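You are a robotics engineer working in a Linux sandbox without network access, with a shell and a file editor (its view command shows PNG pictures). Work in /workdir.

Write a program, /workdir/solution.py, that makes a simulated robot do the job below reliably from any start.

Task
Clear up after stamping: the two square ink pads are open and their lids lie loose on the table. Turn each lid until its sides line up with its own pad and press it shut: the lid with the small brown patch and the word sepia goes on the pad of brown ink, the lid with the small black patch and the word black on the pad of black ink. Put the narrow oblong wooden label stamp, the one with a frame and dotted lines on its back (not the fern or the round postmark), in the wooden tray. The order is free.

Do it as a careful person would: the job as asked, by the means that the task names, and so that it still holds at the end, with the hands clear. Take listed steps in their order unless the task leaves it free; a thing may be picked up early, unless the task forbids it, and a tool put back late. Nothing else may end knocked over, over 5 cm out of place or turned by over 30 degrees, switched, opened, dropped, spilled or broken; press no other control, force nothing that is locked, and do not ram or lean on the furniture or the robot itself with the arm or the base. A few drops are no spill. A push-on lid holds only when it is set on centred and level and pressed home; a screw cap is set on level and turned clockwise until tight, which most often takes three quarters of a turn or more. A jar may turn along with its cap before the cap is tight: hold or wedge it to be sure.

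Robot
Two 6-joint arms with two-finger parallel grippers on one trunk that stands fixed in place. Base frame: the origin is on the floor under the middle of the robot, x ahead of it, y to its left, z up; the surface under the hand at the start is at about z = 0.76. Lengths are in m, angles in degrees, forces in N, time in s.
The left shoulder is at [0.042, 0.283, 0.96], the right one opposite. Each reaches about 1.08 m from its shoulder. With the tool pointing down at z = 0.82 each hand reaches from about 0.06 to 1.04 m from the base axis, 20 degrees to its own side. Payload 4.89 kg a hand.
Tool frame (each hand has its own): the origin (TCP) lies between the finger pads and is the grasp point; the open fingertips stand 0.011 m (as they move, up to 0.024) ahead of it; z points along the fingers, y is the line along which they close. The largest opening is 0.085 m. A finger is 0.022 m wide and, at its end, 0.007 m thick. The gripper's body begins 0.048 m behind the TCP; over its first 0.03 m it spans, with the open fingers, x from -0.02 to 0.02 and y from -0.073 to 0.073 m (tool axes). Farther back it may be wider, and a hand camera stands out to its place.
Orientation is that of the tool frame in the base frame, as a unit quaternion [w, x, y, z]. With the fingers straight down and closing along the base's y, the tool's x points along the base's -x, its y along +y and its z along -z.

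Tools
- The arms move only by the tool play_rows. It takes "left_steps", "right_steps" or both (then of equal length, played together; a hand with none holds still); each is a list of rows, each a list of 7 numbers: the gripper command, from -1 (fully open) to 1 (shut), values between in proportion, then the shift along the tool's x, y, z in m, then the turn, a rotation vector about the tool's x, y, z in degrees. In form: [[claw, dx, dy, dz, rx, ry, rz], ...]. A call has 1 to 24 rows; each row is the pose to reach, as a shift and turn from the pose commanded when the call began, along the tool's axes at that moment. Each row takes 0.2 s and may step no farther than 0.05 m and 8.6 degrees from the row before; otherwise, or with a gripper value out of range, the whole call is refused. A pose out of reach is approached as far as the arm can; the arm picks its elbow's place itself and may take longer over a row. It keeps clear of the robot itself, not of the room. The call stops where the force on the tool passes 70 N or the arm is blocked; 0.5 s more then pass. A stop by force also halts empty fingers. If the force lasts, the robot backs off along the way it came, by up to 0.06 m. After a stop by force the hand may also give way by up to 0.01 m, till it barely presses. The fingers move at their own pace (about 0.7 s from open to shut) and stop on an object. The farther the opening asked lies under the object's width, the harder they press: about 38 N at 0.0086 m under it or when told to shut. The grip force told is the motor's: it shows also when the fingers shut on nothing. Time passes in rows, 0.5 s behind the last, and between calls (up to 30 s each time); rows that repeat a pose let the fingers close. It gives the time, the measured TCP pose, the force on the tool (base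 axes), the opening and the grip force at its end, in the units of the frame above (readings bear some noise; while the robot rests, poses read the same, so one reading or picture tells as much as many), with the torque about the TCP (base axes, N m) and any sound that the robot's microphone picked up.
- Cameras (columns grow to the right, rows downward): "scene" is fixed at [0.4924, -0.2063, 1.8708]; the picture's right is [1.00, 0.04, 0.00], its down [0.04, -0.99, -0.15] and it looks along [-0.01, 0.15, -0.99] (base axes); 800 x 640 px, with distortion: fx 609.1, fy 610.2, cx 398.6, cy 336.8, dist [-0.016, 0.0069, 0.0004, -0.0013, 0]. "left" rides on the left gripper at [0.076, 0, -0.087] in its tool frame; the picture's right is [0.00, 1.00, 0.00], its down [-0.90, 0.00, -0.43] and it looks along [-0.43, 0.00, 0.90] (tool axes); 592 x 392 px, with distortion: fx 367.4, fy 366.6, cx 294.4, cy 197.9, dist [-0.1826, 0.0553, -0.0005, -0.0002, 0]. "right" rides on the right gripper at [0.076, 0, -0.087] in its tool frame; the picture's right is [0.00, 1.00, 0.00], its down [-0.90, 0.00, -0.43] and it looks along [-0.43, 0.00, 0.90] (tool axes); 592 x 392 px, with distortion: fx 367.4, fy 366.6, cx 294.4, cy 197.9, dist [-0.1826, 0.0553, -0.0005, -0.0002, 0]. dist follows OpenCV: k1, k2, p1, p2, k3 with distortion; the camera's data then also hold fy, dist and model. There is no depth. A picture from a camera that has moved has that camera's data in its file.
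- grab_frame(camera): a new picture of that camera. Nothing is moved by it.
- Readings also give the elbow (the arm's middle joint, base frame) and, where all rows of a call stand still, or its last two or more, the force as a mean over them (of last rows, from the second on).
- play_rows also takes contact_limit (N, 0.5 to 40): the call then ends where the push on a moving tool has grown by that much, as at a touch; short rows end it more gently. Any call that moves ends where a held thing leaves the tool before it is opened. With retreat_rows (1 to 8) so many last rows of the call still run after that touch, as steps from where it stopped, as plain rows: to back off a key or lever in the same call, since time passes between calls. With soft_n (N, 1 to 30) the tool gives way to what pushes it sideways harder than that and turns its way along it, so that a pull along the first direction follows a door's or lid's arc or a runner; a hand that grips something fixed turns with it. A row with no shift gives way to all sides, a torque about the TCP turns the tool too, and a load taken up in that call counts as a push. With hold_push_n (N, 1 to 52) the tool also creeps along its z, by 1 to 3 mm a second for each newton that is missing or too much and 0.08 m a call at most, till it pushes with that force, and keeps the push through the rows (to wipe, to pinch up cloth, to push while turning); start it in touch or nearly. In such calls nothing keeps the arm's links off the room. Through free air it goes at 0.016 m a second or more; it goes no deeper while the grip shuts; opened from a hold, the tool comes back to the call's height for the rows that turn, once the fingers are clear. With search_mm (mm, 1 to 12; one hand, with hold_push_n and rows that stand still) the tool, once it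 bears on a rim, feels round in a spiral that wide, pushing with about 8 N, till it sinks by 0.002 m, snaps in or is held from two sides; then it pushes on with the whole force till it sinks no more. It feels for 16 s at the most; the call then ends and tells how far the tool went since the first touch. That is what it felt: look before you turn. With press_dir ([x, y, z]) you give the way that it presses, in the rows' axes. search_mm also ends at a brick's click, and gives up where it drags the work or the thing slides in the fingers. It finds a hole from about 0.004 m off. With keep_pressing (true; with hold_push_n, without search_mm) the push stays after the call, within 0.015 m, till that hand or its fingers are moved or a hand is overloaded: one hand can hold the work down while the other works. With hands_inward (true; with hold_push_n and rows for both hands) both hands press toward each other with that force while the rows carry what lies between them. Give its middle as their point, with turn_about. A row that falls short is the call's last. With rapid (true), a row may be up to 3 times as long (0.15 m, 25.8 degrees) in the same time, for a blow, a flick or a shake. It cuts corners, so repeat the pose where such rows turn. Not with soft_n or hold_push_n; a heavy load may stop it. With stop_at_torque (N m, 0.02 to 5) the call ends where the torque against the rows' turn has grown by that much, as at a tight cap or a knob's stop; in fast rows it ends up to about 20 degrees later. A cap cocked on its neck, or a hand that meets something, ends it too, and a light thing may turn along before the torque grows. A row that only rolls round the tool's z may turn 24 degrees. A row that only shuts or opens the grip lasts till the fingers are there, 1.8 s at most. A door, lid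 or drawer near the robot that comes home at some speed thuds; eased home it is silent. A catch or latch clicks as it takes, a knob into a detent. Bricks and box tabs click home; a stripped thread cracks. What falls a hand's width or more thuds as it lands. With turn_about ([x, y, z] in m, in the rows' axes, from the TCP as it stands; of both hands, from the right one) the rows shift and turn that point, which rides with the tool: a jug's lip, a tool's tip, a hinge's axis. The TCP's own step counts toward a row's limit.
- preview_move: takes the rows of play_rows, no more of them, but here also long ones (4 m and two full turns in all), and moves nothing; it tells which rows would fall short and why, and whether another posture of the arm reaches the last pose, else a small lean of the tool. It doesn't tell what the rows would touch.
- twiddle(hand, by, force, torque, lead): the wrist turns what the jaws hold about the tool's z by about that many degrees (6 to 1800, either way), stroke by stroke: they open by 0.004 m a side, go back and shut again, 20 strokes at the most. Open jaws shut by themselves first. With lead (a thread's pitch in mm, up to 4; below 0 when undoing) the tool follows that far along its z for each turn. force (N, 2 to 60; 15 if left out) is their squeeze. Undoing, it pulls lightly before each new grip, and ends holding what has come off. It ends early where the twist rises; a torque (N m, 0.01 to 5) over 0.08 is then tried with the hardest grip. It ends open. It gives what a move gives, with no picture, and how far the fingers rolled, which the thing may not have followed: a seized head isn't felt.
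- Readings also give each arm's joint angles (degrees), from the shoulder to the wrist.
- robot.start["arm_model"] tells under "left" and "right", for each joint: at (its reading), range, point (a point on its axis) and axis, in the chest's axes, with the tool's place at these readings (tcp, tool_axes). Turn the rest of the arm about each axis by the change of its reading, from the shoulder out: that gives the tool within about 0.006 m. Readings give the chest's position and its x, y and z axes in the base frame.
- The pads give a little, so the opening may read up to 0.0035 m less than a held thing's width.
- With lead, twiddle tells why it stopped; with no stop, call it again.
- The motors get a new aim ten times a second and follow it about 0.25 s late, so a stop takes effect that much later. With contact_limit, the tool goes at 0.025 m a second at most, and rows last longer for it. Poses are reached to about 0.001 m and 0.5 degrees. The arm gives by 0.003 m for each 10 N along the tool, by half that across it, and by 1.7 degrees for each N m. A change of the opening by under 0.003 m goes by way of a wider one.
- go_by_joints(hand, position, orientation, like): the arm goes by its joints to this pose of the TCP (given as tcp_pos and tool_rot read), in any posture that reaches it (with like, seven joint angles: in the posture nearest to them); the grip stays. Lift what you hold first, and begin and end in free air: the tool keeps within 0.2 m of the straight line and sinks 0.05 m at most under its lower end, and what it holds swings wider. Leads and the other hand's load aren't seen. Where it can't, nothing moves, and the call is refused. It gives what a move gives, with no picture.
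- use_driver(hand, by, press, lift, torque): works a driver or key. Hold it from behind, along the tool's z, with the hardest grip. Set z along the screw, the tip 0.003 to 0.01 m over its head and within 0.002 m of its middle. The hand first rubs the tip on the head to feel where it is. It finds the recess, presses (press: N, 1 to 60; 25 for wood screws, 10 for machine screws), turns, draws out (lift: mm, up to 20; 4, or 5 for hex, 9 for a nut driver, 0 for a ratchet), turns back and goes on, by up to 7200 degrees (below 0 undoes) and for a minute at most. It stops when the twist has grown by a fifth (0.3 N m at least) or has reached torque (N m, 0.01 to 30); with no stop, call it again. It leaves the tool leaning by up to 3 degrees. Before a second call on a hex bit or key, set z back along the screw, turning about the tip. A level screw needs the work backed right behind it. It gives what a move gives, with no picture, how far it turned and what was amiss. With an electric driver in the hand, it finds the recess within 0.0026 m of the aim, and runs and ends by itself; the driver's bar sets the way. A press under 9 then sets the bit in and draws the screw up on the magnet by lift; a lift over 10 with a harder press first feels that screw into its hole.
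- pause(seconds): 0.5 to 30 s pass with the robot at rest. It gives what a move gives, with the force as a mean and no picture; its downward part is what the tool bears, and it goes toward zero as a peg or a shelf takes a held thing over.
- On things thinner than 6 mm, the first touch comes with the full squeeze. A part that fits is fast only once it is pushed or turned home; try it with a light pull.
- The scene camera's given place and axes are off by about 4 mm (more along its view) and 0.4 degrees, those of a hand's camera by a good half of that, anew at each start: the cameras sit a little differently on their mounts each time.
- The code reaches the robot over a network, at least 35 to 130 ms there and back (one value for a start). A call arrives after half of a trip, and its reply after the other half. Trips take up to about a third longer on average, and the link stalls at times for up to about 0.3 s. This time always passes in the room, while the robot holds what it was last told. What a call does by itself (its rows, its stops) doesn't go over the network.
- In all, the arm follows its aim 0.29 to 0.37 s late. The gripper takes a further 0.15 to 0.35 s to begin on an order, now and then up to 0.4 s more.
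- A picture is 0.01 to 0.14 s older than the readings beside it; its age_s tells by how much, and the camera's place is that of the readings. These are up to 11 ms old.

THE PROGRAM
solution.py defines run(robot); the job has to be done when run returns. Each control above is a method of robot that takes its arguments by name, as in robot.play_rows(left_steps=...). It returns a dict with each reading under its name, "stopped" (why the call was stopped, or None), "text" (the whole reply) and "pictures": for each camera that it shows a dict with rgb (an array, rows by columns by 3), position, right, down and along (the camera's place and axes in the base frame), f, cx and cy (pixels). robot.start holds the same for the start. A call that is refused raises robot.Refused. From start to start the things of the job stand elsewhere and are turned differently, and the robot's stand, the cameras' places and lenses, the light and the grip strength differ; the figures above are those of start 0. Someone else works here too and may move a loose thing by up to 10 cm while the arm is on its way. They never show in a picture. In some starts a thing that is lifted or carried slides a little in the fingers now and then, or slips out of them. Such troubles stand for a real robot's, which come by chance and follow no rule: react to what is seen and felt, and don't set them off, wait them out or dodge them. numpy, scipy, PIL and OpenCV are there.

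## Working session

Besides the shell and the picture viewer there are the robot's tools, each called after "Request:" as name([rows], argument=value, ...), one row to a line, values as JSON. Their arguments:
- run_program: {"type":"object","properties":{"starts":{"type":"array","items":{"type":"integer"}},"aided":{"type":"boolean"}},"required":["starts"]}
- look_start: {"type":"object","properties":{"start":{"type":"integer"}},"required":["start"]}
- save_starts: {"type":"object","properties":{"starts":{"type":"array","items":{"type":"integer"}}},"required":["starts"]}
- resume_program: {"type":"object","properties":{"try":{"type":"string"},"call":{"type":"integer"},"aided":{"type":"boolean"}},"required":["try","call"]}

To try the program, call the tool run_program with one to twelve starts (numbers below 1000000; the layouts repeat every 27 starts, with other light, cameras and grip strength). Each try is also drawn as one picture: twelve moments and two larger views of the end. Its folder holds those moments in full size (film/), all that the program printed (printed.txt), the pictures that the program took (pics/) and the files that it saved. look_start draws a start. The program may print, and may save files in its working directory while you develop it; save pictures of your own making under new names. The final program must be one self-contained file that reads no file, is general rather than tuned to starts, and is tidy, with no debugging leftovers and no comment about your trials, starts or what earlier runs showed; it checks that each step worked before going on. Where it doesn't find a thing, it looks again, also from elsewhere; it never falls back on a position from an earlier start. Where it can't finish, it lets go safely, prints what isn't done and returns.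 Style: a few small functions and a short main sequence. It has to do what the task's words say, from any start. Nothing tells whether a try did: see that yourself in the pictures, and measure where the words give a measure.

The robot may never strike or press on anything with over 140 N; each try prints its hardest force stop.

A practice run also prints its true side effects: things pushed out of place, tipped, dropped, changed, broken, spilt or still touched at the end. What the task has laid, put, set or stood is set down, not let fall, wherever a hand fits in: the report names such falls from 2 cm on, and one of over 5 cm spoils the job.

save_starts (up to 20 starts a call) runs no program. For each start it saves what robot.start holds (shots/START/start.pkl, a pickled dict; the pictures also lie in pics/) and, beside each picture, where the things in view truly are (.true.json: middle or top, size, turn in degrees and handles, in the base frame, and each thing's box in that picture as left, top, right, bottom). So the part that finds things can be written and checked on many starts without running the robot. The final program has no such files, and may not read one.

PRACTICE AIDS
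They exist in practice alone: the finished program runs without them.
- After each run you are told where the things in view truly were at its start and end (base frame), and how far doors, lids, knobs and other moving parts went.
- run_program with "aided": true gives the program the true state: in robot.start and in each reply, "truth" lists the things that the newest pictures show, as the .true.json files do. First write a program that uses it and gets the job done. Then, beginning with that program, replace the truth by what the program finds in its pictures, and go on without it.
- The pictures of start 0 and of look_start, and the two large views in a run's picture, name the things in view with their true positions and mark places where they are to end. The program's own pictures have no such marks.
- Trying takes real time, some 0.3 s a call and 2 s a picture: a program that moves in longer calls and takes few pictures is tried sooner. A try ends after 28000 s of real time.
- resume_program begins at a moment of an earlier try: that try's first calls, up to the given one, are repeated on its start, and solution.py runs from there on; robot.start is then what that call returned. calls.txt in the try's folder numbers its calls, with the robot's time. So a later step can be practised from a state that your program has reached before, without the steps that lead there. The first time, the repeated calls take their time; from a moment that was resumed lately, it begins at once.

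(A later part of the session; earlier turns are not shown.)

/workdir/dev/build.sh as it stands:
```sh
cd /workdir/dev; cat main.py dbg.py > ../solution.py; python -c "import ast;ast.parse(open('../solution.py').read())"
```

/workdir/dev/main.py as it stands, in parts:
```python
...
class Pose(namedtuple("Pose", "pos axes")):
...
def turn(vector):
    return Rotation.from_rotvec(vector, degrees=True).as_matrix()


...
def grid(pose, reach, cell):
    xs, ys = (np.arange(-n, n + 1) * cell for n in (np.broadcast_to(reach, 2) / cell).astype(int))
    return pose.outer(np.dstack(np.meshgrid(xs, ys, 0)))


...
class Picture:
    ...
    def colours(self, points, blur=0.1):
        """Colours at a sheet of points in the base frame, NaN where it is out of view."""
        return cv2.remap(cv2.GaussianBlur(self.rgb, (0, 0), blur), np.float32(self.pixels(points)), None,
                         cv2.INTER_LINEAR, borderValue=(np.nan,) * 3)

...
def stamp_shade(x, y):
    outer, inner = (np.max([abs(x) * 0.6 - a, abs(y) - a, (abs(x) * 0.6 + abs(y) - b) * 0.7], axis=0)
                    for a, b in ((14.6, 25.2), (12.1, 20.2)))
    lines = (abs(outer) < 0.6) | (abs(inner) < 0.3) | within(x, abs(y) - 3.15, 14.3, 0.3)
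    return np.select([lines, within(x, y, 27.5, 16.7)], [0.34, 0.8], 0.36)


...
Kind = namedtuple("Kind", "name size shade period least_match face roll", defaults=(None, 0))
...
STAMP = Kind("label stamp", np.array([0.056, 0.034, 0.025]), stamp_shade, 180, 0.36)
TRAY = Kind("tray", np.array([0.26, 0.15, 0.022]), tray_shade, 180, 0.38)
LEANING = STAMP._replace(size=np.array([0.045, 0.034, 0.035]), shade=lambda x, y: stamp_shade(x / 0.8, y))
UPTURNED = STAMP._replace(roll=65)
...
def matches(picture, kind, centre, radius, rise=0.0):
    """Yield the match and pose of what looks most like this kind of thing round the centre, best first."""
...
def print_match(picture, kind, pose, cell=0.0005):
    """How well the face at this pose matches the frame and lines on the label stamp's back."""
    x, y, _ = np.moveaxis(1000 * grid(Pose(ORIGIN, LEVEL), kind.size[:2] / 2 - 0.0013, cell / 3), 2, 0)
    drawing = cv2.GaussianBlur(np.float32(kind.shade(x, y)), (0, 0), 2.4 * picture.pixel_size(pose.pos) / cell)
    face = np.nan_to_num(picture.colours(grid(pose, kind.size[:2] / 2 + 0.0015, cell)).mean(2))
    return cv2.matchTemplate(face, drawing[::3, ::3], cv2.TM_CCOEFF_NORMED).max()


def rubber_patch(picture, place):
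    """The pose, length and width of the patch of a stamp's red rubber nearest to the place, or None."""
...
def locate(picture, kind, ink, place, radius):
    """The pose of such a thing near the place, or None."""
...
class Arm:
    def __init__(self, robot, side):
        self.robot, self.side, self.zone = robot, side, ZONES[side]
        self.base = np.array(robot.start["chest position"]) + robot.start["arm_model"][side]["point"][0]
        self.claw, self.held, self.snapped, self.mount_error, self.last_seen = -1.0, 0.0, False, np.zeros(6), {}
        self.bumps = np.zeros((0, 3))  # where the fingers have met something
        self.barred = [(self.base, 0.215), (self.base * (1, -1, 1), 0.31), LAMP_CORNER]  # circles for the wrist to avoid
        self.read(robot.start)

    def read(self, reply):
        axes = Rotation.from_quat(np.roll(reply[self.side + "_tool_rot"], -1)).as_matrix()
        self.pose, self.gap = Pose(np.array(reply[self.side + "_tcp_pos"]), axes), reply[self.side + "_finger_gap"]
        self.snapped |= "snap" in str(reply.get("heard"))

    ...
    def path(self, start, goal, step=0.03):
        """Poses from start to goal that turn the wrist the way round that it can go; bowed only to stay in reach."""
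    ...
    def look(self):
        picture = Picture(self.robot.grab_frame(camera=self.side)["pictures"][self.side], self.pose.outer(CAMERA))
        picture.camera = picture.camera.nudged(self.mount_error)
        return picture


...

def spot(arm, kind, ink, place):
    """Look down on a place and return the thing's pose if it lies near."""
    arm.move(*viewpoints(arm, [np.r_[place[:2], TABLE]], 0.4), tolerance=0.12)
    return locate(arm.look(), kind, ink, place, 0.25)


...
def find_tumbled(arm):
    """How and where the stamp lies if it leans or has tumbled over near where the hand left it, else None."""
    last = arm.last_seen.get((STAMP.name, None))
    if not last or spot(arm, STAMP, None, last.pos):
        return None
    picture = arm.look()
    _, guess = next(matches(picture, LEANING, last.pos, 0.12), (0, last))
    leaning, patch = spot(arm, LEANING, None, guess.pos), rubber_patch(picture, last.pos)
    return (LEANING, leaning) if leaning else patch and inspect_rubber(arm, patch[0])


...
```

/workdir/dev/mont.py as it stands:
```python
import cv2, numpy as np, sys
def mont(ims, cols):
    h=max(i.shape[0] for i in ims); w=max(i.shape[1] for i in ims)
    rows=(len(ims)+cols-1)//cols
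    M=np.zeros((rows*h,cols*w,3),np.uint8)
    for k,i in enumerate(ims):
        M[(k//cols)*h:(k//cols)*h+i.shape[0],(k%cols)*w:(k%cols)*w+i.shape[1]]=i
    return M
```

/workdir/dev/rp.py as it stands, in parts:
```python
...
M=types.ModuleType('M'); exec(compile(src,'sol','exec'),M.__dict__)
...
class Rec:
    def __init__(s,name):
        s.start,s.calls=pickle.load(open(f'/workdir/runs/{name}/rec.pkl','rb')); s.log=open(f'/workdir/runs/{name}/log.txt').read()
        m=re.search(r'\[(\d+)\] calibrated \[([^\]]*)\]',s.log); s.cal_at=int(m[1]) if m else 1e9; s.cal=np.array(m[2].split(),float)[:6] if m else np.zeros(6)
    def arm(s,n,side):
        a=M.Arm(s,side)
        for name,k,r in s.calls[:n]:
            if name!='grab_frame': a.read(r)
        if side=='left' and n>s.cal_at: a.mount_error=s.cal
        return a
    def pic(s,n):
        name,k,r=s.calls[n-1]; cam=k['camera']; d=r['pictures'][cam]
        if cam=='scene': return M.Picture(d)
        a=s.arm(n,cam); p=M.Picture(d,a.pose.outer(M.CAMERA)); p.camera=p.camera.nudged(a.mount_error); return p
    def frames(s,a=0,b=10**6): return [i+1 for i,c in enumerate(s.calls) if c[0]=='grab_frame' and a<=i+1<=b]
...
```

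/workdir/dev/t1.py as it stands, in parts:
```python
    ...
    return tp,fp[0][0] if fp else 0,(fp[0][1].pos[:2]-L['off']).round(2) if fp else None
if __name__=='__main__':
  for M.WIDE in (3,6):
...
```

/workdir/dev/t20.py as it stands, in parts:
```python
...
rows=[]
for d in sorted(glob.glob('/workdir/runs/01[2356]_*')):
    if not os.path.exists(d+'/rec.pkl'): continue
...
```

```bash
cd /workdir/dev; cat > t24.py <<'E'
from rp import *
import glob,os
from multiprocessing import Pool
M.log=lambda *a:None
cv2.setNumThreads(1)
def work(d):
    R=Rec(os.path.basename(d)); out=[]
    for n in [n for n in R.frames() if R.calls[n-1][1]['camera']=='right'][::3]:
        p=R.pic(n); a=R.arm(n,'right'); ray=a.pose.axes@M.turn([0,-22,0])[:,2]
        if p.camera.pos[2]<1.1: continue
        c=p.camera.pos+ray*(0.76-p.camera.pos[2])/ray[2]
        for j,k in enumerate((M.STAMP,M.LEANING)):
            for m,q in M.matches(p,k,c,0.25):
                if m<0.28: break
                pm=M.print_match(p,k,q)
                if pm>0.42: out.append((j,float(m),float(pm),np.uint8(np.nan_to_num(p.colours(M.grid(q,(0.04,0.03),0.0008))))[::-1,:,::-1].copy()))
    return out
if __name__=='__main__':
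    with Pool(os.cpu_count()) as P: out=sum(P.map(work,sorted(glob.glob('/workdir/runs/01[56]_*'))),[])
    pickle.dump(out,open('/tmp/t24.pkl','wb'))
    ims=[]
    for j in (0,1):
        o=sorted([x for x in out if x[0]==j],key=lambda x:-x[2]); print(j,len(o),sorted(round(x[1],2) for x in o if x[2]>0.55)[:12])
        for x in [x for x in o if x[2]<0.66][:70]:
            im=x[3]; cv2.putText(im,'%d %.2f %.2f'%x[:3],(2,10),0,0.38,(0,255,0),1); ims.append(im)
    cv2.imwrite('m0.png',mont(ims,14))
E
nproc; time python t24.py
```

```text
2
Still running in the background as job /tmp/bash_jobs.1000/0d33c2d39cb2 (pid 6595).
```

View /workdir/dev/m0.png

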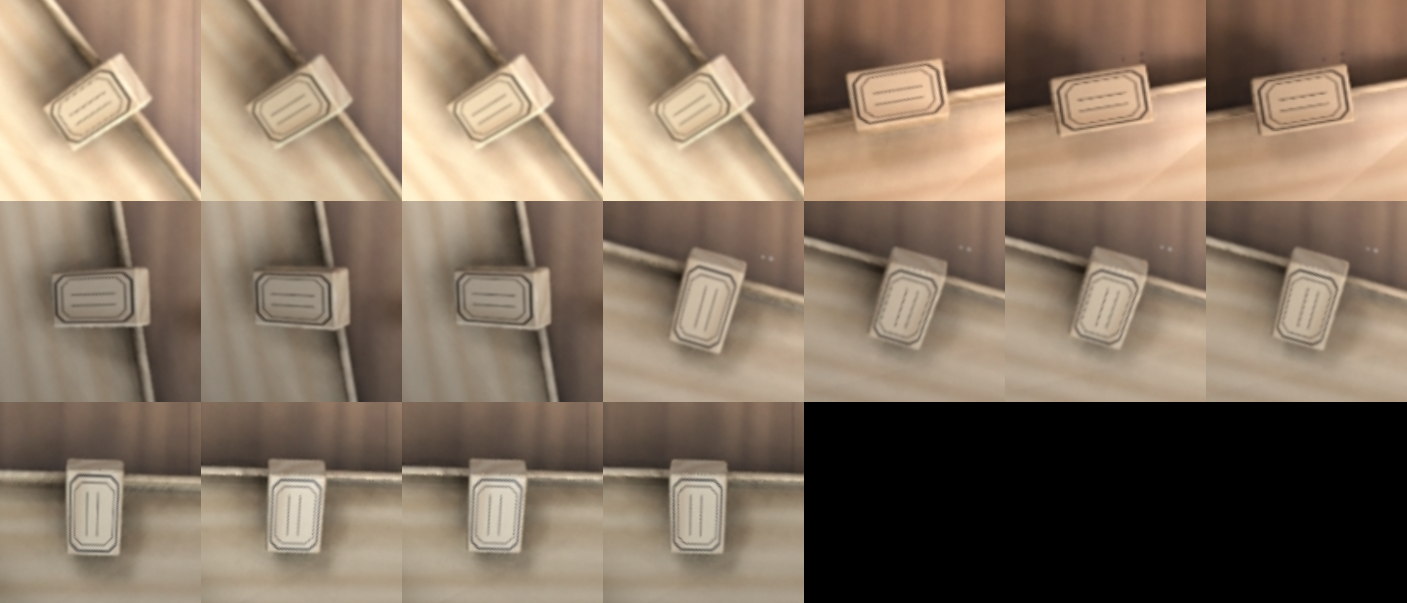

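```bash
ps -eo pid,pcpu,etime,rss,cmd | grep t24 | grep -v grep
```

```text
(no output)
```

```bash
cat /tmp/bash_jobs.1000/0d33c2d39cb2/stdout /tmp/bash_jobs.1000/0d33c2d39cb2/stderr
```

```text
2
0 116 [0.3, 0.4, 0.41, 0.47, 0.51, 0.51, 0.52, 0.53, 0.54, 0.55, 0.55, 0.55]
1 300 [0.38, 0.38, 0.39, 0.39, 0.41, 0.41, 0.41, 0.41, 0.41, 0.41, 0.42, 0.42]

real	11m31.715s
user	21m30.109s
sys	0m4.649s
```

View /workdir/dev/m0.png

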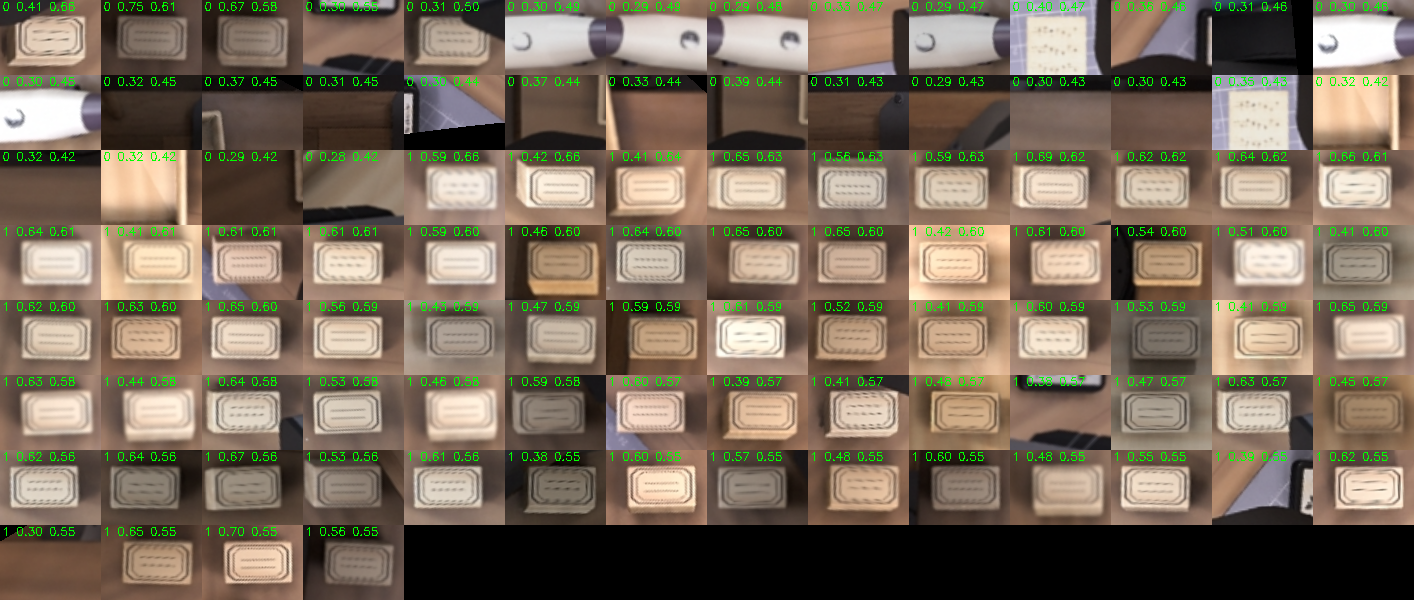

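```bash
cd /workdir/dev; cat > t25.py <<'E'
from rp import *
import glob,os
out=[]
for d in sorted(glob.glob('/workdir/runs/01[2356]_*')):
    if not os.path.exists(d+'/rec.pkl'): continue
    R=Rec(os.path.basename(d))
    for n,m,p,y in re.findall(r'\[(\d+)\] match label stamp ([\d.]+) \(([-\d. ]+)\| ([-\d.]+)',R.log):
        if float(m)<0.36: continue
        pose=M.Pose(np.array(p.split(),float),M.turn(float(y)*M.UP)); P=R.pic(int(n))
        im=np.uint8(np.nan_to_num(P.colours(M.grid(pose,(0.04,0.03),0.0008))))[::-1,:,::-1].copy()
        out.append((round(float(M.print_match(P,M.STAMP,pose)),2),float(m),os.path.basename(d)[2:].replace('start',''),im))
out.sort(key=lambda o:o[:2]); print(len(out),np.percentile([o[0] for o in out if o[0]>0.55],[0,5,25,50,100]))
ims=[]
for o in [o for o in out if o[0]<0.72][-56:]:
    im=o[3]; cv2.putText(im,'%.2f %.2f'%o[:2],(2,10),0,0.38,(0,255,0),1); cv2.putText(im,o[2],(2,72),0,0.38,(0,255,0),1); ims.append(im)
cv2.imwrite('m0.png',mont(ims,14))
E
python t25.py
```

```text
310 [0.6  0.74 0.79 0.82 0.89]
```

View /workdir/dev/m0.png

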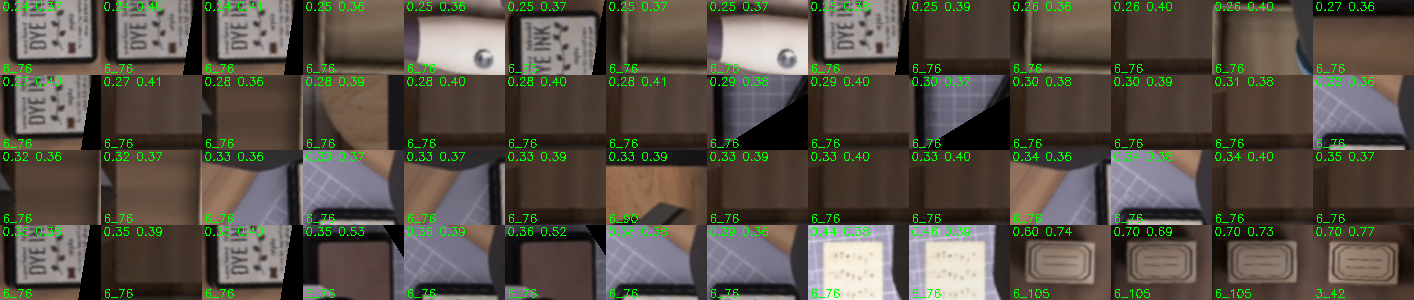

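```bash
cd /workdir/dev; python - <<'E'
s=open('main.py').read()
def rep(a,b):
    global s
    assert s.count(a)==1,(s.count(a),a); s=s.replace(a,b)
rep("LEANING = STAMP._replace(size=np.array([0.045, 0.034, 0.035]), shade=lambda x, y: stamp_shade(x / 0.8, y))",
    'LEANING = Kind(STAMP.name, np.array([0.045, 0.034, 0.035]), lambda x, y: stamp_shade(x / 0.8, y), 180, 0.3)')
rep('''    leaning, patch = spot(arm, LEANING, None, guess.pos), rubber_patch(picture, last.pos)
''','''    leaning = locate(picture, LEANING, None, last.pos, 0.12) or spot(arm, LEANING, None, guess.pos, 0.06)
    patch = rubber_patch(picture, last.pos)
''')
rep("def spot(arm, kind, ink, place):","def spot(arm, kind, ink, place, radius=0.25):")
rep("return locate(arm.look(), kind, ink, place, 0.25)","return locate(arm.look(), kind, ink, place, radius)")
rep("  # circles for the wrist to avoid","  # the wrist keeps out of these")
open('main.py','w').write(s)
E
awk 'length>120' main.py; sh build.sh; cp main.py main_021.py; python -c "
print([(s,s%27) for s in (108,110,113,118,119,120,125,126,127,130,131,132)])"
```

```text
[(108, 0), (110, 2), (113, 5), (118, 10), (119, 11), (120, 12), (125, 17), (126, 18), (127, 19), (130, 22), (131, 23), (132, 24)]
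```

Request:
run_program(starts=[108,110,113,118,119,120,125,126,127,130,131,132])

```text
start 108: the program ran to its end; ended at 434 s after 229 calls; force stops 0; side effects: none; picture: runs/021_start108/film.png
truly, at the start (base frame, m): label rubber stamp middle [0.332, -0.13, 0.772], turned 1.0 degrees; paper tray top [0.355, -0.319, 0.764], turned -142.0 degrees; ink pad middle [0.919, 0.118, 0.769], turned -92.0 degrees; ink pad middle [0.875, 0.013, 0.769], turned 98.0 degrees; music paper slip middle [0.585, -0.19, 0.763]; felt pen middle [0.602, -0.106, 0.77], turned 87.0 degrees; mechanical pencil middle [0.648, -0.095, 0.768], turned -5.0 degrees; pen cap middle [0.666, -0.11, 0.768], turned 87.0 degrees; ink pad lid middle [0.56, 0.1, 0.768], turned -55.0 degrees; bone folder middle [0.614, -0.035, 0.765], turned -155.0 degrees; heat tool power key middle [0.648, -0.38, 0.805], slid to -0.0 (shut 0.0, open 0.002); dotted paper strip middle [0.669, 0.241, 0.763]; wooden tray middle [0.355, -0.319, 0.771], turned -142.0 degrees; heat tool middle [0.656, -0.38, 0.782], turned 180.0 degrees; ink pad lid middle [0.4, 0.07, 0.766], turned -125.0 degrees; clear ballpoint pen middle [0.773, -0.098, 0.766], turned 15.0 degrees
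truly, at the end (base frame, m): label rubber stamp middle [0.324, -0.279, 0.776], turned 129.0 degrees; paper tray top [0.355, -0.319, 0.764], turned -142.0 degrees; ink pad middle [0.919, 0.118, 0.769], turned -92.0 degrees; ink pad middle [0.875, 0.012, 0.769], turned 98.0 degrees; punch lever middle [0.569, 0.73, 0.834], turned to -0.0 degrees (shut 0.0, open 17.0); heat tool power key middle [0.648, -0.38, 0.805], slid to -0.0 (shut 0.0, open 0.002); wooden tray middle [0.355, -0.319, 0.771], turned -142.0 degrees; mug middle [0.6, -0.56, 0.807], turned 110.0 degrees; floral pocket blank middle [0.6, 0.585, 0.762]; heat tool middle [0.656, -0.38, 0.782], turned 180.0 degrees; lever tag punch middle [0.595, 0.73, 0.788], turned -90.0 degrees; music paper slip middle [0.585, -0.19, 0.763]
truly, parts that move: heat tool power key slides from 0 (shut) to 2 (open) mm: -0 at the start, -0 to -0 on the way, -0 at the end; punch lever turns from 0 (shut) to 17 (open) degrees: -0 at the start, -0 to -0 on the way, -0 at the end
[29] TROUBLE the label stamp has been moved
[63] TROUBLE it slipped out of the fingers

start 110: the program ran to its end; ended at 323 s after 181 calls; force stops 0; side effects: none; picture: runs/021_start110/film.png
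truly, at the start (base frame, m): label rubber stamp middle [0.352, -0.026, 0.772], turned -71.0 degrees; paper tray top [0.333, -0.478, 0.764], turned 17.0 degrees; ink pad middle [0.851, 0.14, 0.769], turned -8.0 degrees; ink pad middle [0.823, 0.032, 0.769], turned -177.0 degrees; heat tool power key middle [0.598, -0.33, 0.805], slid to -0.0 (shut 0.0, open 0.002); dotted paper strip middle [0.619, 0.291, 0.763]; heat tool middle [0.606, -0.33, 0.782], turned 180.0 degrees; catalogue page middle [0.691, 0.299, 0.763]; music paper slip middle [0.535, -0.14, 0.763]; ink pad lid middle [0.51, 0.15, 0.768], turned -55.0 degrees; felt pen middle [0.552, -0.056, 0.77], turned 87.0 degrees; pen cap middle [0.616, -0.06, 0.768], turned 87.0 degrees; glue stopper pin middle [0.737, 0.133, 0.771], turned -102.0 degrees; mechanical pencil middle [0.599, -0.045, 0.768], turned -5.0 degrees; scoring stylus middle [0.626, 0.081, 0.767], turned -167.0 degrees; mug middle [0.55, -0.51, 0.807], turned 110.0 degrees
truly, at the end (base frame, m): label rubber stamp middle [0.33, -0.478, 0.776], turned 18.0 degrees; paper tray top [0.333, -0.478, 0.764], turned 17.0 degrees; ink pad middle [0.851, 0.14, 0.769], turned -8.0 degrees; ink pad middle [0.825, 0.032, 0.769], turned -177.0 degrees; mug middle [0.55, -0.51, 0.807], turned 110.0 degrees; heat tool power key middle [0.598, -0.33, 0.805], slid to -0.0 (shut 0.0, open 0.002); wooden tray middle [0.333, -0.478, 0.771], turned 17.0 degrees; floral pocket blank middle [0.55, 0.635, 0.762]; heat tool middle [0.606, -0.33, 0.782], turned 180.0 degrees; lever tag punch middle [0.545, 0.78, 0.788], turned -90.0 degrees; kraft tag middle [0.69, 0.625, 0.763]; music paper slip middle [0.535, -0.14, 0.763]
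truly, parts that move: heat tool power key slides from 0 (shut) to 2 (open) mm: -0 at the start, -0 to -0 on the way, -0 at the end

start 113: the program ran to its end; ended at 315 s after 174 calls; force stops 0; side effects: none; picture: runs/021_start113/film.png
truly, at the start (base frame, m): label rubber stamp middle [0.422, -0.098, 0.774], turned -42.0 degrees; paper tray top [0.307, -0.37, 0.764], turned -26.0 degrees; ink pad middle [0.869, 0.118, 0.769], turned -92.0 degrees; ink pad middle [0.861, -0.013, 0.769], turned -103.0 degrees; ink pad lid middle [0.51, 0.1, 0.768], turned -55.0 degrees; dotted paper strip middle [0.619, 0.241, 0.763]; scoring stylus middle [0.626, 0.031, 0.767], turned -167.0 degrees; heat tool power key middle [0.598, -0.38, 0.805], slid to -0.0 (shut 0.0, open 0.002); music paper slip middle [0.535, -0.19, 0.763]; catalogue page middle [0.69, 0.249, 0.763]; glue stopper pin middle [0.737, 0.083, 0.771], turned -102.0 degrees; heat tool middle [0.606, -0.38, 0.782], turned 180.0 degrees; bone folder middle [0.564, -0.035, 0.765], turned -155.0 degrees; felt pen middle [0.552, -0.106, 0.77], turned 87.0 degrees; glue bottle middle [0.75, -0.043, 0.845], turned -90.0 degrees; pen cap middle [0.616, -0.11, 0.768], turned 87.0 degrees
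truly, at the end (base frame, m): label rubber stamp middle [0.329, -0.329, 0.776], turned 63.0 degrees; paper tray top [0.307, -0.37, 0.764], turned -26.0 degrees; ink pad middle [0.868, 0.118, 0.769], turned -91.0 degrees; ink pad middle [0.861, -0.014, 0.769], turned -103.0 degrees; heat tool power key middle [0.598, -0.38, 0.805], slid to -0.0 (shut 0.0, open 0.002); mug middle [0.55, -0.56, 0.807], turned 110.0 degrees; heat tool middle [0.606, -0.38, 0.782], turned 180.0 degrees; floral pocket blank middle [0.55, 0.585, 0.762]; wooden tray middle [0.307, -0.37, 0.771], turned -26.0 degrees; lever tag punch middle [0.545, 0.73, 0.788], turned -90.0 degrees; music paper slip middle [0.535, -0.19, 0.763]; kraft tag middle [0.69, 0.575, 0.763]
truly, parts that move: heat tool power key slides from 0 (shut) to 2 (open) mm: -0 at the start, -0 to -0 on the way, -0 at the end

start 118: the program ran to its end; ended at 327 s after 177 calls; force stops 0; side effects: none; picture: runs/021_start118/film.png
truly, at the start (base frame, m): label rubber stamp middle [0.221, 0.057, 0.772], turned -116.0 degrees; paper tray top [0.29, -0.326, 0.764], turned -174.0 degrees; ink pad middle [0.869, 0.218, 0.769], turned -92.0 degrees; ink pad middle [0.883, 0.098, 0.769], turned 73.0 degrees; heat tool power key middle [0.598, -0.28, 0.805], slid to -0.0 (shut 0.0, open 0.002); catalogue page middle [0.691, 0.349, 0.763]; dotted paper strip middle [0.619, 0.341, 0.763]; music paper slip middle [0.535, -0.09, 0.763]; heat tool middle [0.606, -0.28, 0.782], turned 180.0 degrees; felt pen middle [0.552, -0.006, 0.77], turned 87.0 degrees; pen cap middle [0.616, -0.01, 0.768], turned 87.0 degrees; mechanical pencil middle [0.599, 0.005, 0.768], turned -5.0 degrees; binder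 clip jaw middle [0.848, 0.528, 0.772], turned to -0.0 degrees (shut 0.0, open 30.0); kraft trade card middle [0.854, 0.317, 0.763]; binder clip middle [0.853, 0.531, 0.768], turned -152.0 degrees; paper hinge middle [0.89, 0.45, 0.763]
truly, at the end (base frame, m): label rubber stamp middle [0.291, -0.279, 0.776], turned -84.0 degrees; paper tray top [0.29, -0.326, 0.764], turned -174.0 degrees; ink pad middle [0.87, 0.217, 0.769], turned -92.0 degrees; ink pad middle [0.883, 0.097, 0.769], turned 73.0 degrees; mug middle [0.55, -0.46, 0.807], turned 110.0 degrees; heat tool power key middle [0.598, -0.28, 0.805], slid to -0.0 (shut 0.0, open 0.002); floral pocket blank middle [0.55, 0.685, 0.762]; wooden tray middle [0.29, -0.326, 0.771], turned -174.0 degrees; heat tool middle [0.606, -0.28, 0.782], turned 180.0 degrees; lever tag punch middle [0.545, 0.83, 0.788], turned -90.0 degrees; kraft tag middle [0.69, 0.675, 0.763]
truly, parts that move: heat tool power key slides from 0 (shut) to 2 (open) mm: -0 at the start, -0 to -0 on the way, -0 at the end; binder clip jaw turns from 0 (shut) to 30 (open) degrees: -0 at the start, -0 to -0 on the way, -0 at the end; punch lever turns from 0 (shut) to 17 (open) degrees: -0 at the start, -0 to -0 on the way, -0 at the end

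start 119: the program ran to its end; ended at 383 s after 219 calls; force stops 0; side effects: none; picture: runs/021_start119/film.png
truly, at the start (base frame, m): label rubber stamp middle [0.251, 0.02, 0.772], turned 26.0 degrees; paper tray top [0.379, -0.324, 0.765], turned 4.0 degrees; ink pad middle [0.846, 0.121, 0.769], turned -4.0 degrees; ink pad middle [0.844, 0.006, 0.769], turned 101.0 degrees; catalogue page middle [0.691, 0.249, 0.763]; heat tool power key middle [0.598, -0.38, 0.805], slid to -0.0 (shut 0.0, open 0.002); dotted paper strip middle [0.619, 0.241, 0.763]; heat tool middle [0.606, -0.38, 0.782], turned 180.0 degrees; kraft trade card middle [0.854, 0.217, 0.763]; binder clip jaw middle [0.848, 0.428, 0.772], turned to -0.0 degrees (shut 0.0, open 30.0); paper hinge middle [0.89, 0.35, 0.763]; music paper slip middle [0.535, -0.19, 0.763]; binder clip middle [0.853, 0.431, 0.768], turned -152.0 degrees; pen cap middle [0.616, -0.11, 0.768], turned 87.0 degrees; glue stopper pin middle [0.737, 0.083, 0.771], turned -102.0 degrees; eraser middle [0.94, 0.26, 0.768], turned -65.0 degrees
truly, at the end (base frame, m): label rubber stamp middle [0.382, -0.369, 0.778], turned 93.0 degrees; paper tray top [0.379, -0.324, 0.765], turned 4.0 degrees; ink pad middle [0.847, 0.12, 0.769], turned -4.0 degrees; ink pad middle [0.845, 0.005, 0.769], turned 101.0 degrees; punch lever middle [0.519, 0.73, 0.834], turned to -0.0 degrees (shut 0.0, open 17.0); heat tool power key middle [0.598, -0.38, 0.805], slid to -0.0 (shut 0.0, open 0.002); mug middle [0.55, -0.56, 0.807], turned 110.0 degrees; wooden tray middle [0.379, -0.324, 0.772], turned 4.0 degrees; floral pocket blank middle [0.55, 0.585, 0.762]; heat tool middle [0.606, -0.38,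 0.782], turned 180.0 degrees; lever tag punch middle [0.545, 0.73, 0.788], turned -90.0 degrees; music paper slip middle [0.535, -0.19, 0.763]; kraft tag middle [0.69, 0.575, 0.763]
truly, parts that move: heat tool power key slides from 0 (shut) to 2 (open) mm: -0 at the start, -0 to -0 on the way, -0 at the end; binder clip jaw turns from 0 (shut) to 30 (open) degrees: -0 at the start, -0 to -0 on the way, -0 at the end; punch lever turns from 0 (shut) to 17 (open) degrees: -0 at the start, -0 to -0 on the way, -0 at the end
[42] TROUBLE it slipped out of the fingers

start 120: the program ran to its end; ended at 308 s after 175 calls; force stops 0; side effects: none; picture: runs/021_start120/film.png
truly, at the start (base frame, m): label rubber stamp middle [0.253, -0.263, 0.772], turned 129.0 degrees; paper tray top [0.416, -0.439, 0.764], turned -9.0 degrees; ink pad middle [0.884, 0.116, 0.769], turned -66.0 degrees; ink pad middle [0.898, -0.012, 0.769], turned -85.0 degrees; heat tool power key middle [0.648, -0.38, 0.805], slid to -0.0 (shut 0.0, open 0.002); heat tool middle [0.656, -0.38, 0.782], turned 180.0 degrees; ink pad lid middle [0.56, 0.1, 0.768], turned -55.0 degrees; dotted paper strip middle [0.669, 0.241, 0.763]; scoring stylus middle [0.676, 0.031, 0.767], turned -167.0 degrees; music paper slip middle [0.585, -0.19, 0.763]; bone folder middle [0.614, -0.035, 0.765], turned -155.0 degrees; catalogue page middle [0.741, 0.249, 0.763]; glue stopper pin middle [0.787, 0.083, 0.771], turned -102.0 degrees; glue bottle middle [0.8, -0.043, 0.845], turned -90.0 degrees; mug middle [0.6, -0.56, 0.807], turned 110.0 degrees; felt pen middle [0.602, -0.106, 0.77], turned 87.0 degrees
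truly, at the end (base frame, m): label rubber stamp middle [0.417, -0.435, 0.776], turned 171.0 degrees; paper tray top [0.416, -0.439, 0.764], turned -9.0 degrees; ink pad middle [0.885, 0.115, 0.769], turned -66.0 degrees; ink pad middle [0.898, -0.011, 0.769], turned -85.0 degrees; wooden tray middle [0.416, -0.439, 0.771], turned -9.0 degrees; punch lever middle [0.569, 0.73, 0.834], turned to -0.0 degrees (shut 0.0, open 17.0); heat tool power key middle [0.648, -0.38, 0.805], slid to -0.0 (shut 0.0, open 0.002); mug middle [0.6, -0.56, 0.807], turned 110.0 degrees; floral pocket blank middle [0.6, 0.585, 0.762]; heat tool middle [0.656, -0.38, 0.782], turned 180.0 degrees; lever tag punch middle [0.595, 0.73, 0.788], turned -90.0 degrees; music paper slip middle [0.585, -0.19, 0.763]
truly, parts that move: heat tool power key slides from 0 (shut) to 2 (open) mm: -0 at the start, -0 to -0 on the way, -0 at the end; punch lever turns from 0 (shut) to 17 (open) degrees: -0 at the start, -0 to -0 on the way, -0 at the end

start 125: the program ran to its end; ended at 419 s after 238 calls; force stops 0; side effects: none; picture: runs/021_start125/film.png
truly, at the start (base frame, m): label rubber stamp middle [0.234, -0.014, 0.772], turned -85.0 degrees; paper tray top [0.292, -0.263, 0.764], turned 174.0 degrees; ink pad middle [0.831, 0.265, 0.769], turned 116.0 degrees; ink pad middle [0.861, 0.155, 0.769], turned -179.0 degrees; heat tool power key middle [0.598, -0.23, 0.805], slid to -0.0 (shut 0.0, open 0.002); heat tool middle [0.606, -0.23, 0.782], turned 180.0 degrees; music paper slip middle [0.535, -0.04, 0.763]; dotted paper strip middle [0.619, 0.391, 0.763]; catalogue page middle [0.691, 0.399, 0.763]; pen cap middle [0.616, 0.04, 0.768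], turned 87.0 degrees; ink pad lid middle [0.51, 0.25, 0.768], turned -55.0 degrees; felt pen middle [0.552, 0.044, 0.77], turned 87.0 degrees; mechanical pencil middle [0.599, 0.055, 0.768], turned -5.0 degrees; scoring stylus middle [0.626, 0.181, 0.767], turned -167.0 degrees; glue stopper pin middle [0.737, 0.233, 0.771], turned -102.0 degrees; rose patterned paper middle [0.741, 0.018, 0.763]
truly, at the end (base frame, m): label rubber stamp middle [0.296, -0.265, 0.776], turned -96.0 degrees; paper tray top [0.292, -0.263, 0.764], turned 174.0 degrees; ink pad middle [0.833, 0.264, 0.769], turned 116.0 degrees; ink pad middle [0.861, 0.155, 0.769], turned -179.0 degrees; mug middle [0.55, -0.41, 0.807], turned 110.0 degrees; heat tool power key middle [0.598, -0.23, 0.805], slid to -0.0 (shut 0.0, open 0.002); floral pocket blank middle [0.55, 0.735, 0.762]; wooden tray middle [0.292, -0.263, 0.771], turned 174.0 degrees; heat tool middle [0.606, -0.23, 0.782], turned 180.0 degrees; punch lever middle [0.519, 0.88, 0.834], turned to -0.0 degrees (shut 0.0, open 17.0); dotted paper strip middle [0.619, 0.391, 0.763]
truly, parts that move: heat tool power key slides from 0 (shut) to 2 (open) mm: -0 at the start, -0 to -0 on the way, -0 at the end; punch lever turns from 0 (shut) to 17 (open) degrees: -0 at the start, -0 to -0 on the way, -0 at the end
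[32] TROUBLE the label stamp has been moved
[141] TROUBLE it slipped out of the fingers

start 126: the program ran to its end; ended at 332 s after 182 calls; force stops 0; side effects: none; picture: runs/021_start126/film.png
truly, at the start (base frame, m): label rubber stamp middle [0.217, 0.121, 0.772], turned 95.0 degrees; paper tray top [0.373, -0.375, 0.764], turned 10.0 degrees; ink pad middle [0.829, 0.104, 0.769], turned 62.0 degrees; ink pad middle [0.884, -0.004, 0.769], turned 178.0 degrees; heat tool power key middle [0.598, -0.38, 0.805], slid to -0.0 (shut 0.0, open 0.002); music paper slip middle [0.535, -0.19, 0.763]; heat tool middle [0.606, -0.38, 0.782], turned 180.0 degrees; felt pen middle [0.552, -0.106, 0.77], turned 87.0 degrees; pen cap middle [0.616, -0.11, 0.768], turned 87.0 degrees; mechanical pencil middle [0.598, -0.095, 0.768], turned -5.0 degrees; dotted paper strip middle [0.619, 0.241, 0.763]; wooden tray middle [0.373, -0.375, 0.771], turned 10.0 degrees; ink pad lid middle [0.51, 0.1, 0.768], turned -55.0 degrees; catalogue page middle [0.691, 0.249, 0.763]; rose patterned paper middle [0.741, -0.132, 0.763]; clear ballpoint pen middle [0.723, -0.098, 0.766], turned 15.0 degrees
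truly, at the end (base frame, m): label rubber stamp middle [0.376, -0.378, 0.776], turned -81.0 degrees; paper tray top [0.373, -0.375, 0.764], turned 10.0 degrees; ink pad middle [0.829, 0.104, 0.769], turned 62.0 degrees; ink pad middle [0.883, -0.005, 0.769], turned 178.0 degrees; punch lever middle [0.519, 0.73, 0.834], turned to -0.0 degrees (shut 0.0, open 17.0); heat tool power key middle [0.598, -0.38, 0.805], slid to -0.0 (shut 0.0, open 0.002); wooden tray middle [0.373, -0.375, 0.771], turned 10.0 degrees; mug middle [0.55, -0.56, 0.807], turned 110.0 degrees; heat tool middle [0.606, -0.38, 0.782], turned 180.0 degrees; floral pocket blank middle [0.55, 0.585, 0.762]; lever tag punch middle [0.545, 0.73, 0.788], turned -90.0 degrees; music paper slip middle [0.535, -0.19, 0.763]; kraft tag middle [0.69, 0.575, 0.763]
truly, parts that move: heat tool power key slides from 0 (shut) to 2 (open) mm: -0 at the start, -0 to -0 on the way, -0 at the end; punch lever turns from 0 (shut) to 17 (open) degrees: -0 at the start, -0 to -0 on the way, -0 at the end

start 127: the program ran to its end; ended at 327 s after 177 calls; force stops 0; side effects: none; picture: runs/021_start127/film.png
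truly, at the start (base frame, m): label rubber stamp middle [0.227, 0.098, 0.772], turned -32.0 degrees; paper tray top [0.327, -0.143, 0.764], turned -172.0 degrees; ink pad middle [0.869, 0.168, 0.769], turned -92.0 degrees; ink pad middle [0.868, 0.047, 0.769], turned 12.0 degrees; pen cap middle [0.616, -0.06, 0.768], turned 87.0 degrees; glue bottle middle [0.75, 0.007, 0.845], turned -90.0 degrees; mechanical pencil middle [0.599, -0.045, 0.768], turned -5.0 degrees; music paper slip middle [0.535, -0.14, 0.763]; dotted paper strip middle [0.619, 0.291, 0.763]; rose patterned paper middle [0.741, -0.082, 0.763]; clear ballpoint pen middle [0.723, -0.048, 0.766], turned 15.0 degrees; catalogue page middle [0.691, 0.299, 0.763]; heat tool power key middle [0.598, -0.33, 0.805], slid to -0.0 (shut 0.0, open 0.002); felt pen middle [0.552, -0.056, 0.77], turned 87.0 degrees; heat tool middle [0.606, -0.33, 0.782], turned 180.0 degrees; small pearl button middle [0.771, -0.021, 0.763], turned -70.0 degrees
truly, at the end (base frame, m): label rubber stamp middle [0.33, -0.148, 0.776], turned 10.0 degrees; paper tray top [0.327, -0.143, 0.764], turned -172.0 degrees; ink pad middle [0.868, 0.167, 0.769], turned -91.0 degrees; ink pad middle [0.869, 0.048, 0.769], turned 12.0 degrees; mug middle [0.55, -0.51, 0.807], turned 110.0 degrees; heat tool power key middle [0.598, -0.33, 0.805], slid to -0.0 (shut 0.0, open 0.002); floral pocket blank middle [0.55, 0.635, 0.762]; heat tool middle [0.606, -0.33, 0.782], turned 180.0 degrees; lever tag punch middle [0.545, 0.78, 0.788], turned -90.0 degrees; kraft tag middle [0.69, 0.625, 0.763]; music paper slip middle [0.535, -0.14, 0.763]
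truly, parts that move: heat tool power key slides from 0 (shut) to 2 (open) mm: -0 at the start, -0 to -0 on the way, -0 at the end; punch lever turns from 0 (shut) to 17 (open) degrees: -0 at the start, -0 to -0 on the way, -0 at the end

start 130: the program ran to its end; ended at 323 s after 178 calls; force stops 1, the hardest at 70 N; side effects: none; picture: runs/021_start130/film.png
truly, at the start (base frame, m): label rubber stamp middle [0.4, -0.078, 0.772], turned -82.0 degrees; paper tray top [0.343, -0.449, 0.764], turned -92.0 degrees; ink pad middle [0.84, 0.166, 0.769], turned -121.0 degrees; ink pad middle [0.834, 0.034, 0.769], turned -179.0 degrees; heat tool power key middle [0.598, -0.33, 0.805], slid to -0.0 (shut 0.0, open 0.002); heat tool middle [0.606, -0.33, 0.782], turned 180.0 degrees; dotted paper strip middle [0.619, 0.291, 0.763]; catalogue page middle [0.691, 0.299, 0.763]; glue stopper pin middle [0.737, 0.133, 0.771], turned -102.0 degrees; music paper slip middle [0.535, -0.14, 0.763]; rose patterned paper middle [0.741, -0.082, 0.763]; ink pad lid middle [0.51, 0.15, 0.768], turned -55.0 degrees; pen cap middle [0.616, -0.06, 0.768], turned 87.0 degrees; scoring stylus middle [0.626, 0.081, 0.767], turned -167.0 degrees; clear ballpoint pen middle [0.723, -0.048, 0.766], turned 15.0 degrees; kraft trade card middle [0.854, 0.267, 0.763]
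truly, at the end (base frame, m): label rubber stamp middle [0.341, -0.454, 0.776], turned 87.0 degrees; paper tray top [0.343, -0.449, 0.764], turned -92.0 degrees; ink pad middle [0.84, 0.165, 0.769], turned -121.0 degrees; ink pad middle [0.835, 0.034, 0.769], turned -179.0 degrees; mug middle [0.55, -0.51, 0.807], turned 110.0 degrees; heat tool power key middle [0.598, -0.33, 0.805], slid to -0.0 (shut 0.0, open 0.002); wooden tray middle [0.343, -0.449, 0.771], turned -92.0 degrees; heat tool middle [0.606, -0.33, 0.782], turned 180.0 degrees; music paper slip middle [0.535, -0.14, 0.763]
truly, parts that move: heat tool power key slides from 0 (shut) to 2 (open) mm: -0 at the start, -0 to -0 on the way, -0 at the end
[4] TROUBLE row 6 (right hand): the force on the tool passed its limit at 7

start 131: the program ran to its end; ended at 381 s after 209 calls; force stops 0; side effects: none; picture: runs/021_start131/film.png
truly, at the start (base frame, m): label rubber stamp middle [0.355, 0.001, 0.772], turned 2.0 degrees; paper tray top [0.362, -0.343, 0.764], turned 18.0 degrees; ink pad middle [0.919, 0.168, 0.769], turned -92.0 degrees; ink pad middle [0.893, 0.046, 0.769], turned 121.0 degrees; dotted paper strip middle [0.669, 0.291, 0.763]; heat tool power key middle [0.648, -0.33, 0.805], slid to -0.0 (shut 0.0, open 0.002); ink pad lid middle [0.56, 0.15, 0.768], turned -55.0 degrees; heat tool middle [0.656, -0.33, 0.782], turned 180.0 degrees; catalogue page middle [0.741, 0.299, 0.763]; ink pad lid middle [0.4, 0.12, 0.766], turned -125.0 degrees; mug middle [0.6, -0.51, 0.807], turned 110.0 degrees; music paper slip middle [0.585, -0.14, 0.763]; scoring stylus middle [0.676, 0.081, 0.767], turned -167.0 degrees; glue stopper pin middle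 [0.787, 0.133, 0.771], turned -102.0 degrees; bone folder middle [0.614, 0.015, 0.765], turned -155.0 degrees; pen cap middle [0.666, -0.06, 0.768], turned 87.0 degrees
truly, at the end (base frame, m): label rubber stamp middle [0.363, -0.343, 0.776], turned 18.0 degrees; paper tray top [0.362, -0.343, 0.764], turned 18.0 degrees; ink pad middle [0.919, 0.168, 0.769], turned -91.0 degrees; ink pad middle [0.893, 0.046, 0.769], turned 121.0 degrees; mug middle [0.6, -0.51, 0.807], turned 110.0 degrees; wooden tray middle [0.362, -0.343, 0.771], turned 18.0 degrees; heat tool power key middle [0.648, -0.33, 0.805], slid to -0.0 (shut 0.0, open 0.002); floral pocket blank middle [0.6, 0.635, 0.762]; heat tool middle [0.656, -0.33, 0.782], turned 180.0 degrees
truly, parts that move: heat tool power key slides from 0 (shut) to 2 (open) mm: -0 at the start, -0 to -0 on the way, -0 at the end
[33] TROUBLE the label stamp has been moved

start 132: the program ran to its end; ended at 510 s after 283 calls; force stops 0; side effects: none; picture: runs/021_start132/film.png
truly, at the start (base frame, m): label rubber stamp middle [0.244, 0.162, 0.772], turned 178.0 degrees; paper tray top [0.33, -0.166, 0.764], turned 26.0 degrees; ink pad middle [0.845, 0.169, 0.769], turned 24.0 degrees; ink pad middle [0.84, 0.049, 0.769], turned 103.0 degrees; catalogue page middle [0.691, 0.299, 0.763]; dotted paper strip middle [0.619, 0.291, 0.763]; binder clip jaw middle [0.848, 0.478, 0.772], turned to -0.0 degrees (shut 0.0, open 30.0); music paper slip middle [0.535, -0.14, 0.763]; heat tool power key middle [0.598, -0.33, 0.805], slid to -0.0 (shut 0.0, open 0.002); binder clip middle [0.853, 0.481, 0.768], turned -152.0 degrees; pen cap middle [0.616, -0.06, 0.768], turned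 87.0 degrees; felt pen middle [0.552, -0.056, 0.77], turned 87.0 degrees; mechanical pencil middle [0.599, -0.045, 0.768], turned -5.0 degrees; kraft tag middle [0.69, 0.625, 0.763]; heat tool middle [0.606, -0.33, 0.782], turned 180.0 degrees; paper hinge middle [0.89, 0.4, 0.763]
truly, at the end (base frame, m): label rubber stamp middle [0.334, -0.172, 0.776], turned 27.0 degrees; paper tray top [0.33, -0.166, 0.764], turned 26.0 degrees; ink pad middle [0.843, 0.169, 0.769], turned 25.0 degrees; ink pad middle [0.841, 0.049, 0.769], turned 103.0 degrees; mug middle [0.55, -0.51, 0.807], turned 110.0 degrees; heat tool power key middle [0.598, -0.33, 0.805], slid to -0.0 (shut 0.0, open 0.002); punch lever middle [0.519, 0.78, 0.834], turned to -0.0 degrees (shut 0.0, open 17.0); floral pocket blank middle [0.55, 0.635, 0.762]; heat tool middle [0.606, -0.33, 0.782], turned 180.0 degrees; lever tag punch middle [0.545, 0.78, 0.788], turned -90.0 degrees; kraft tag middle [0.69, 0.625, 0.763]; wooden tray middle [0.33, -0.166, 0.771], turned 26.0 degrees; music paper slip middle [0.535, -0.14, 0.763]
truly, parts that move: binder clip jaw turns from 0 (shut) to 30 (open) degrees: -0 at the start, -0 to -0 on the way, -0 at the end; heat tool power key slides from 0 (shut) to 2 (open) mm: -0 at the start, -0 to -0 on the way, -0 at the end; punch lever turns from 0 (shut) to 17 (open) degrees: -0 at the start, -0 to -0 on the way, -0 at the end
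[108] TROUBLE it slipped out of the fingers
[187] TROUBLE it slipped out of the fingers
[228] TROUBLE it slipped out of the fingers
```

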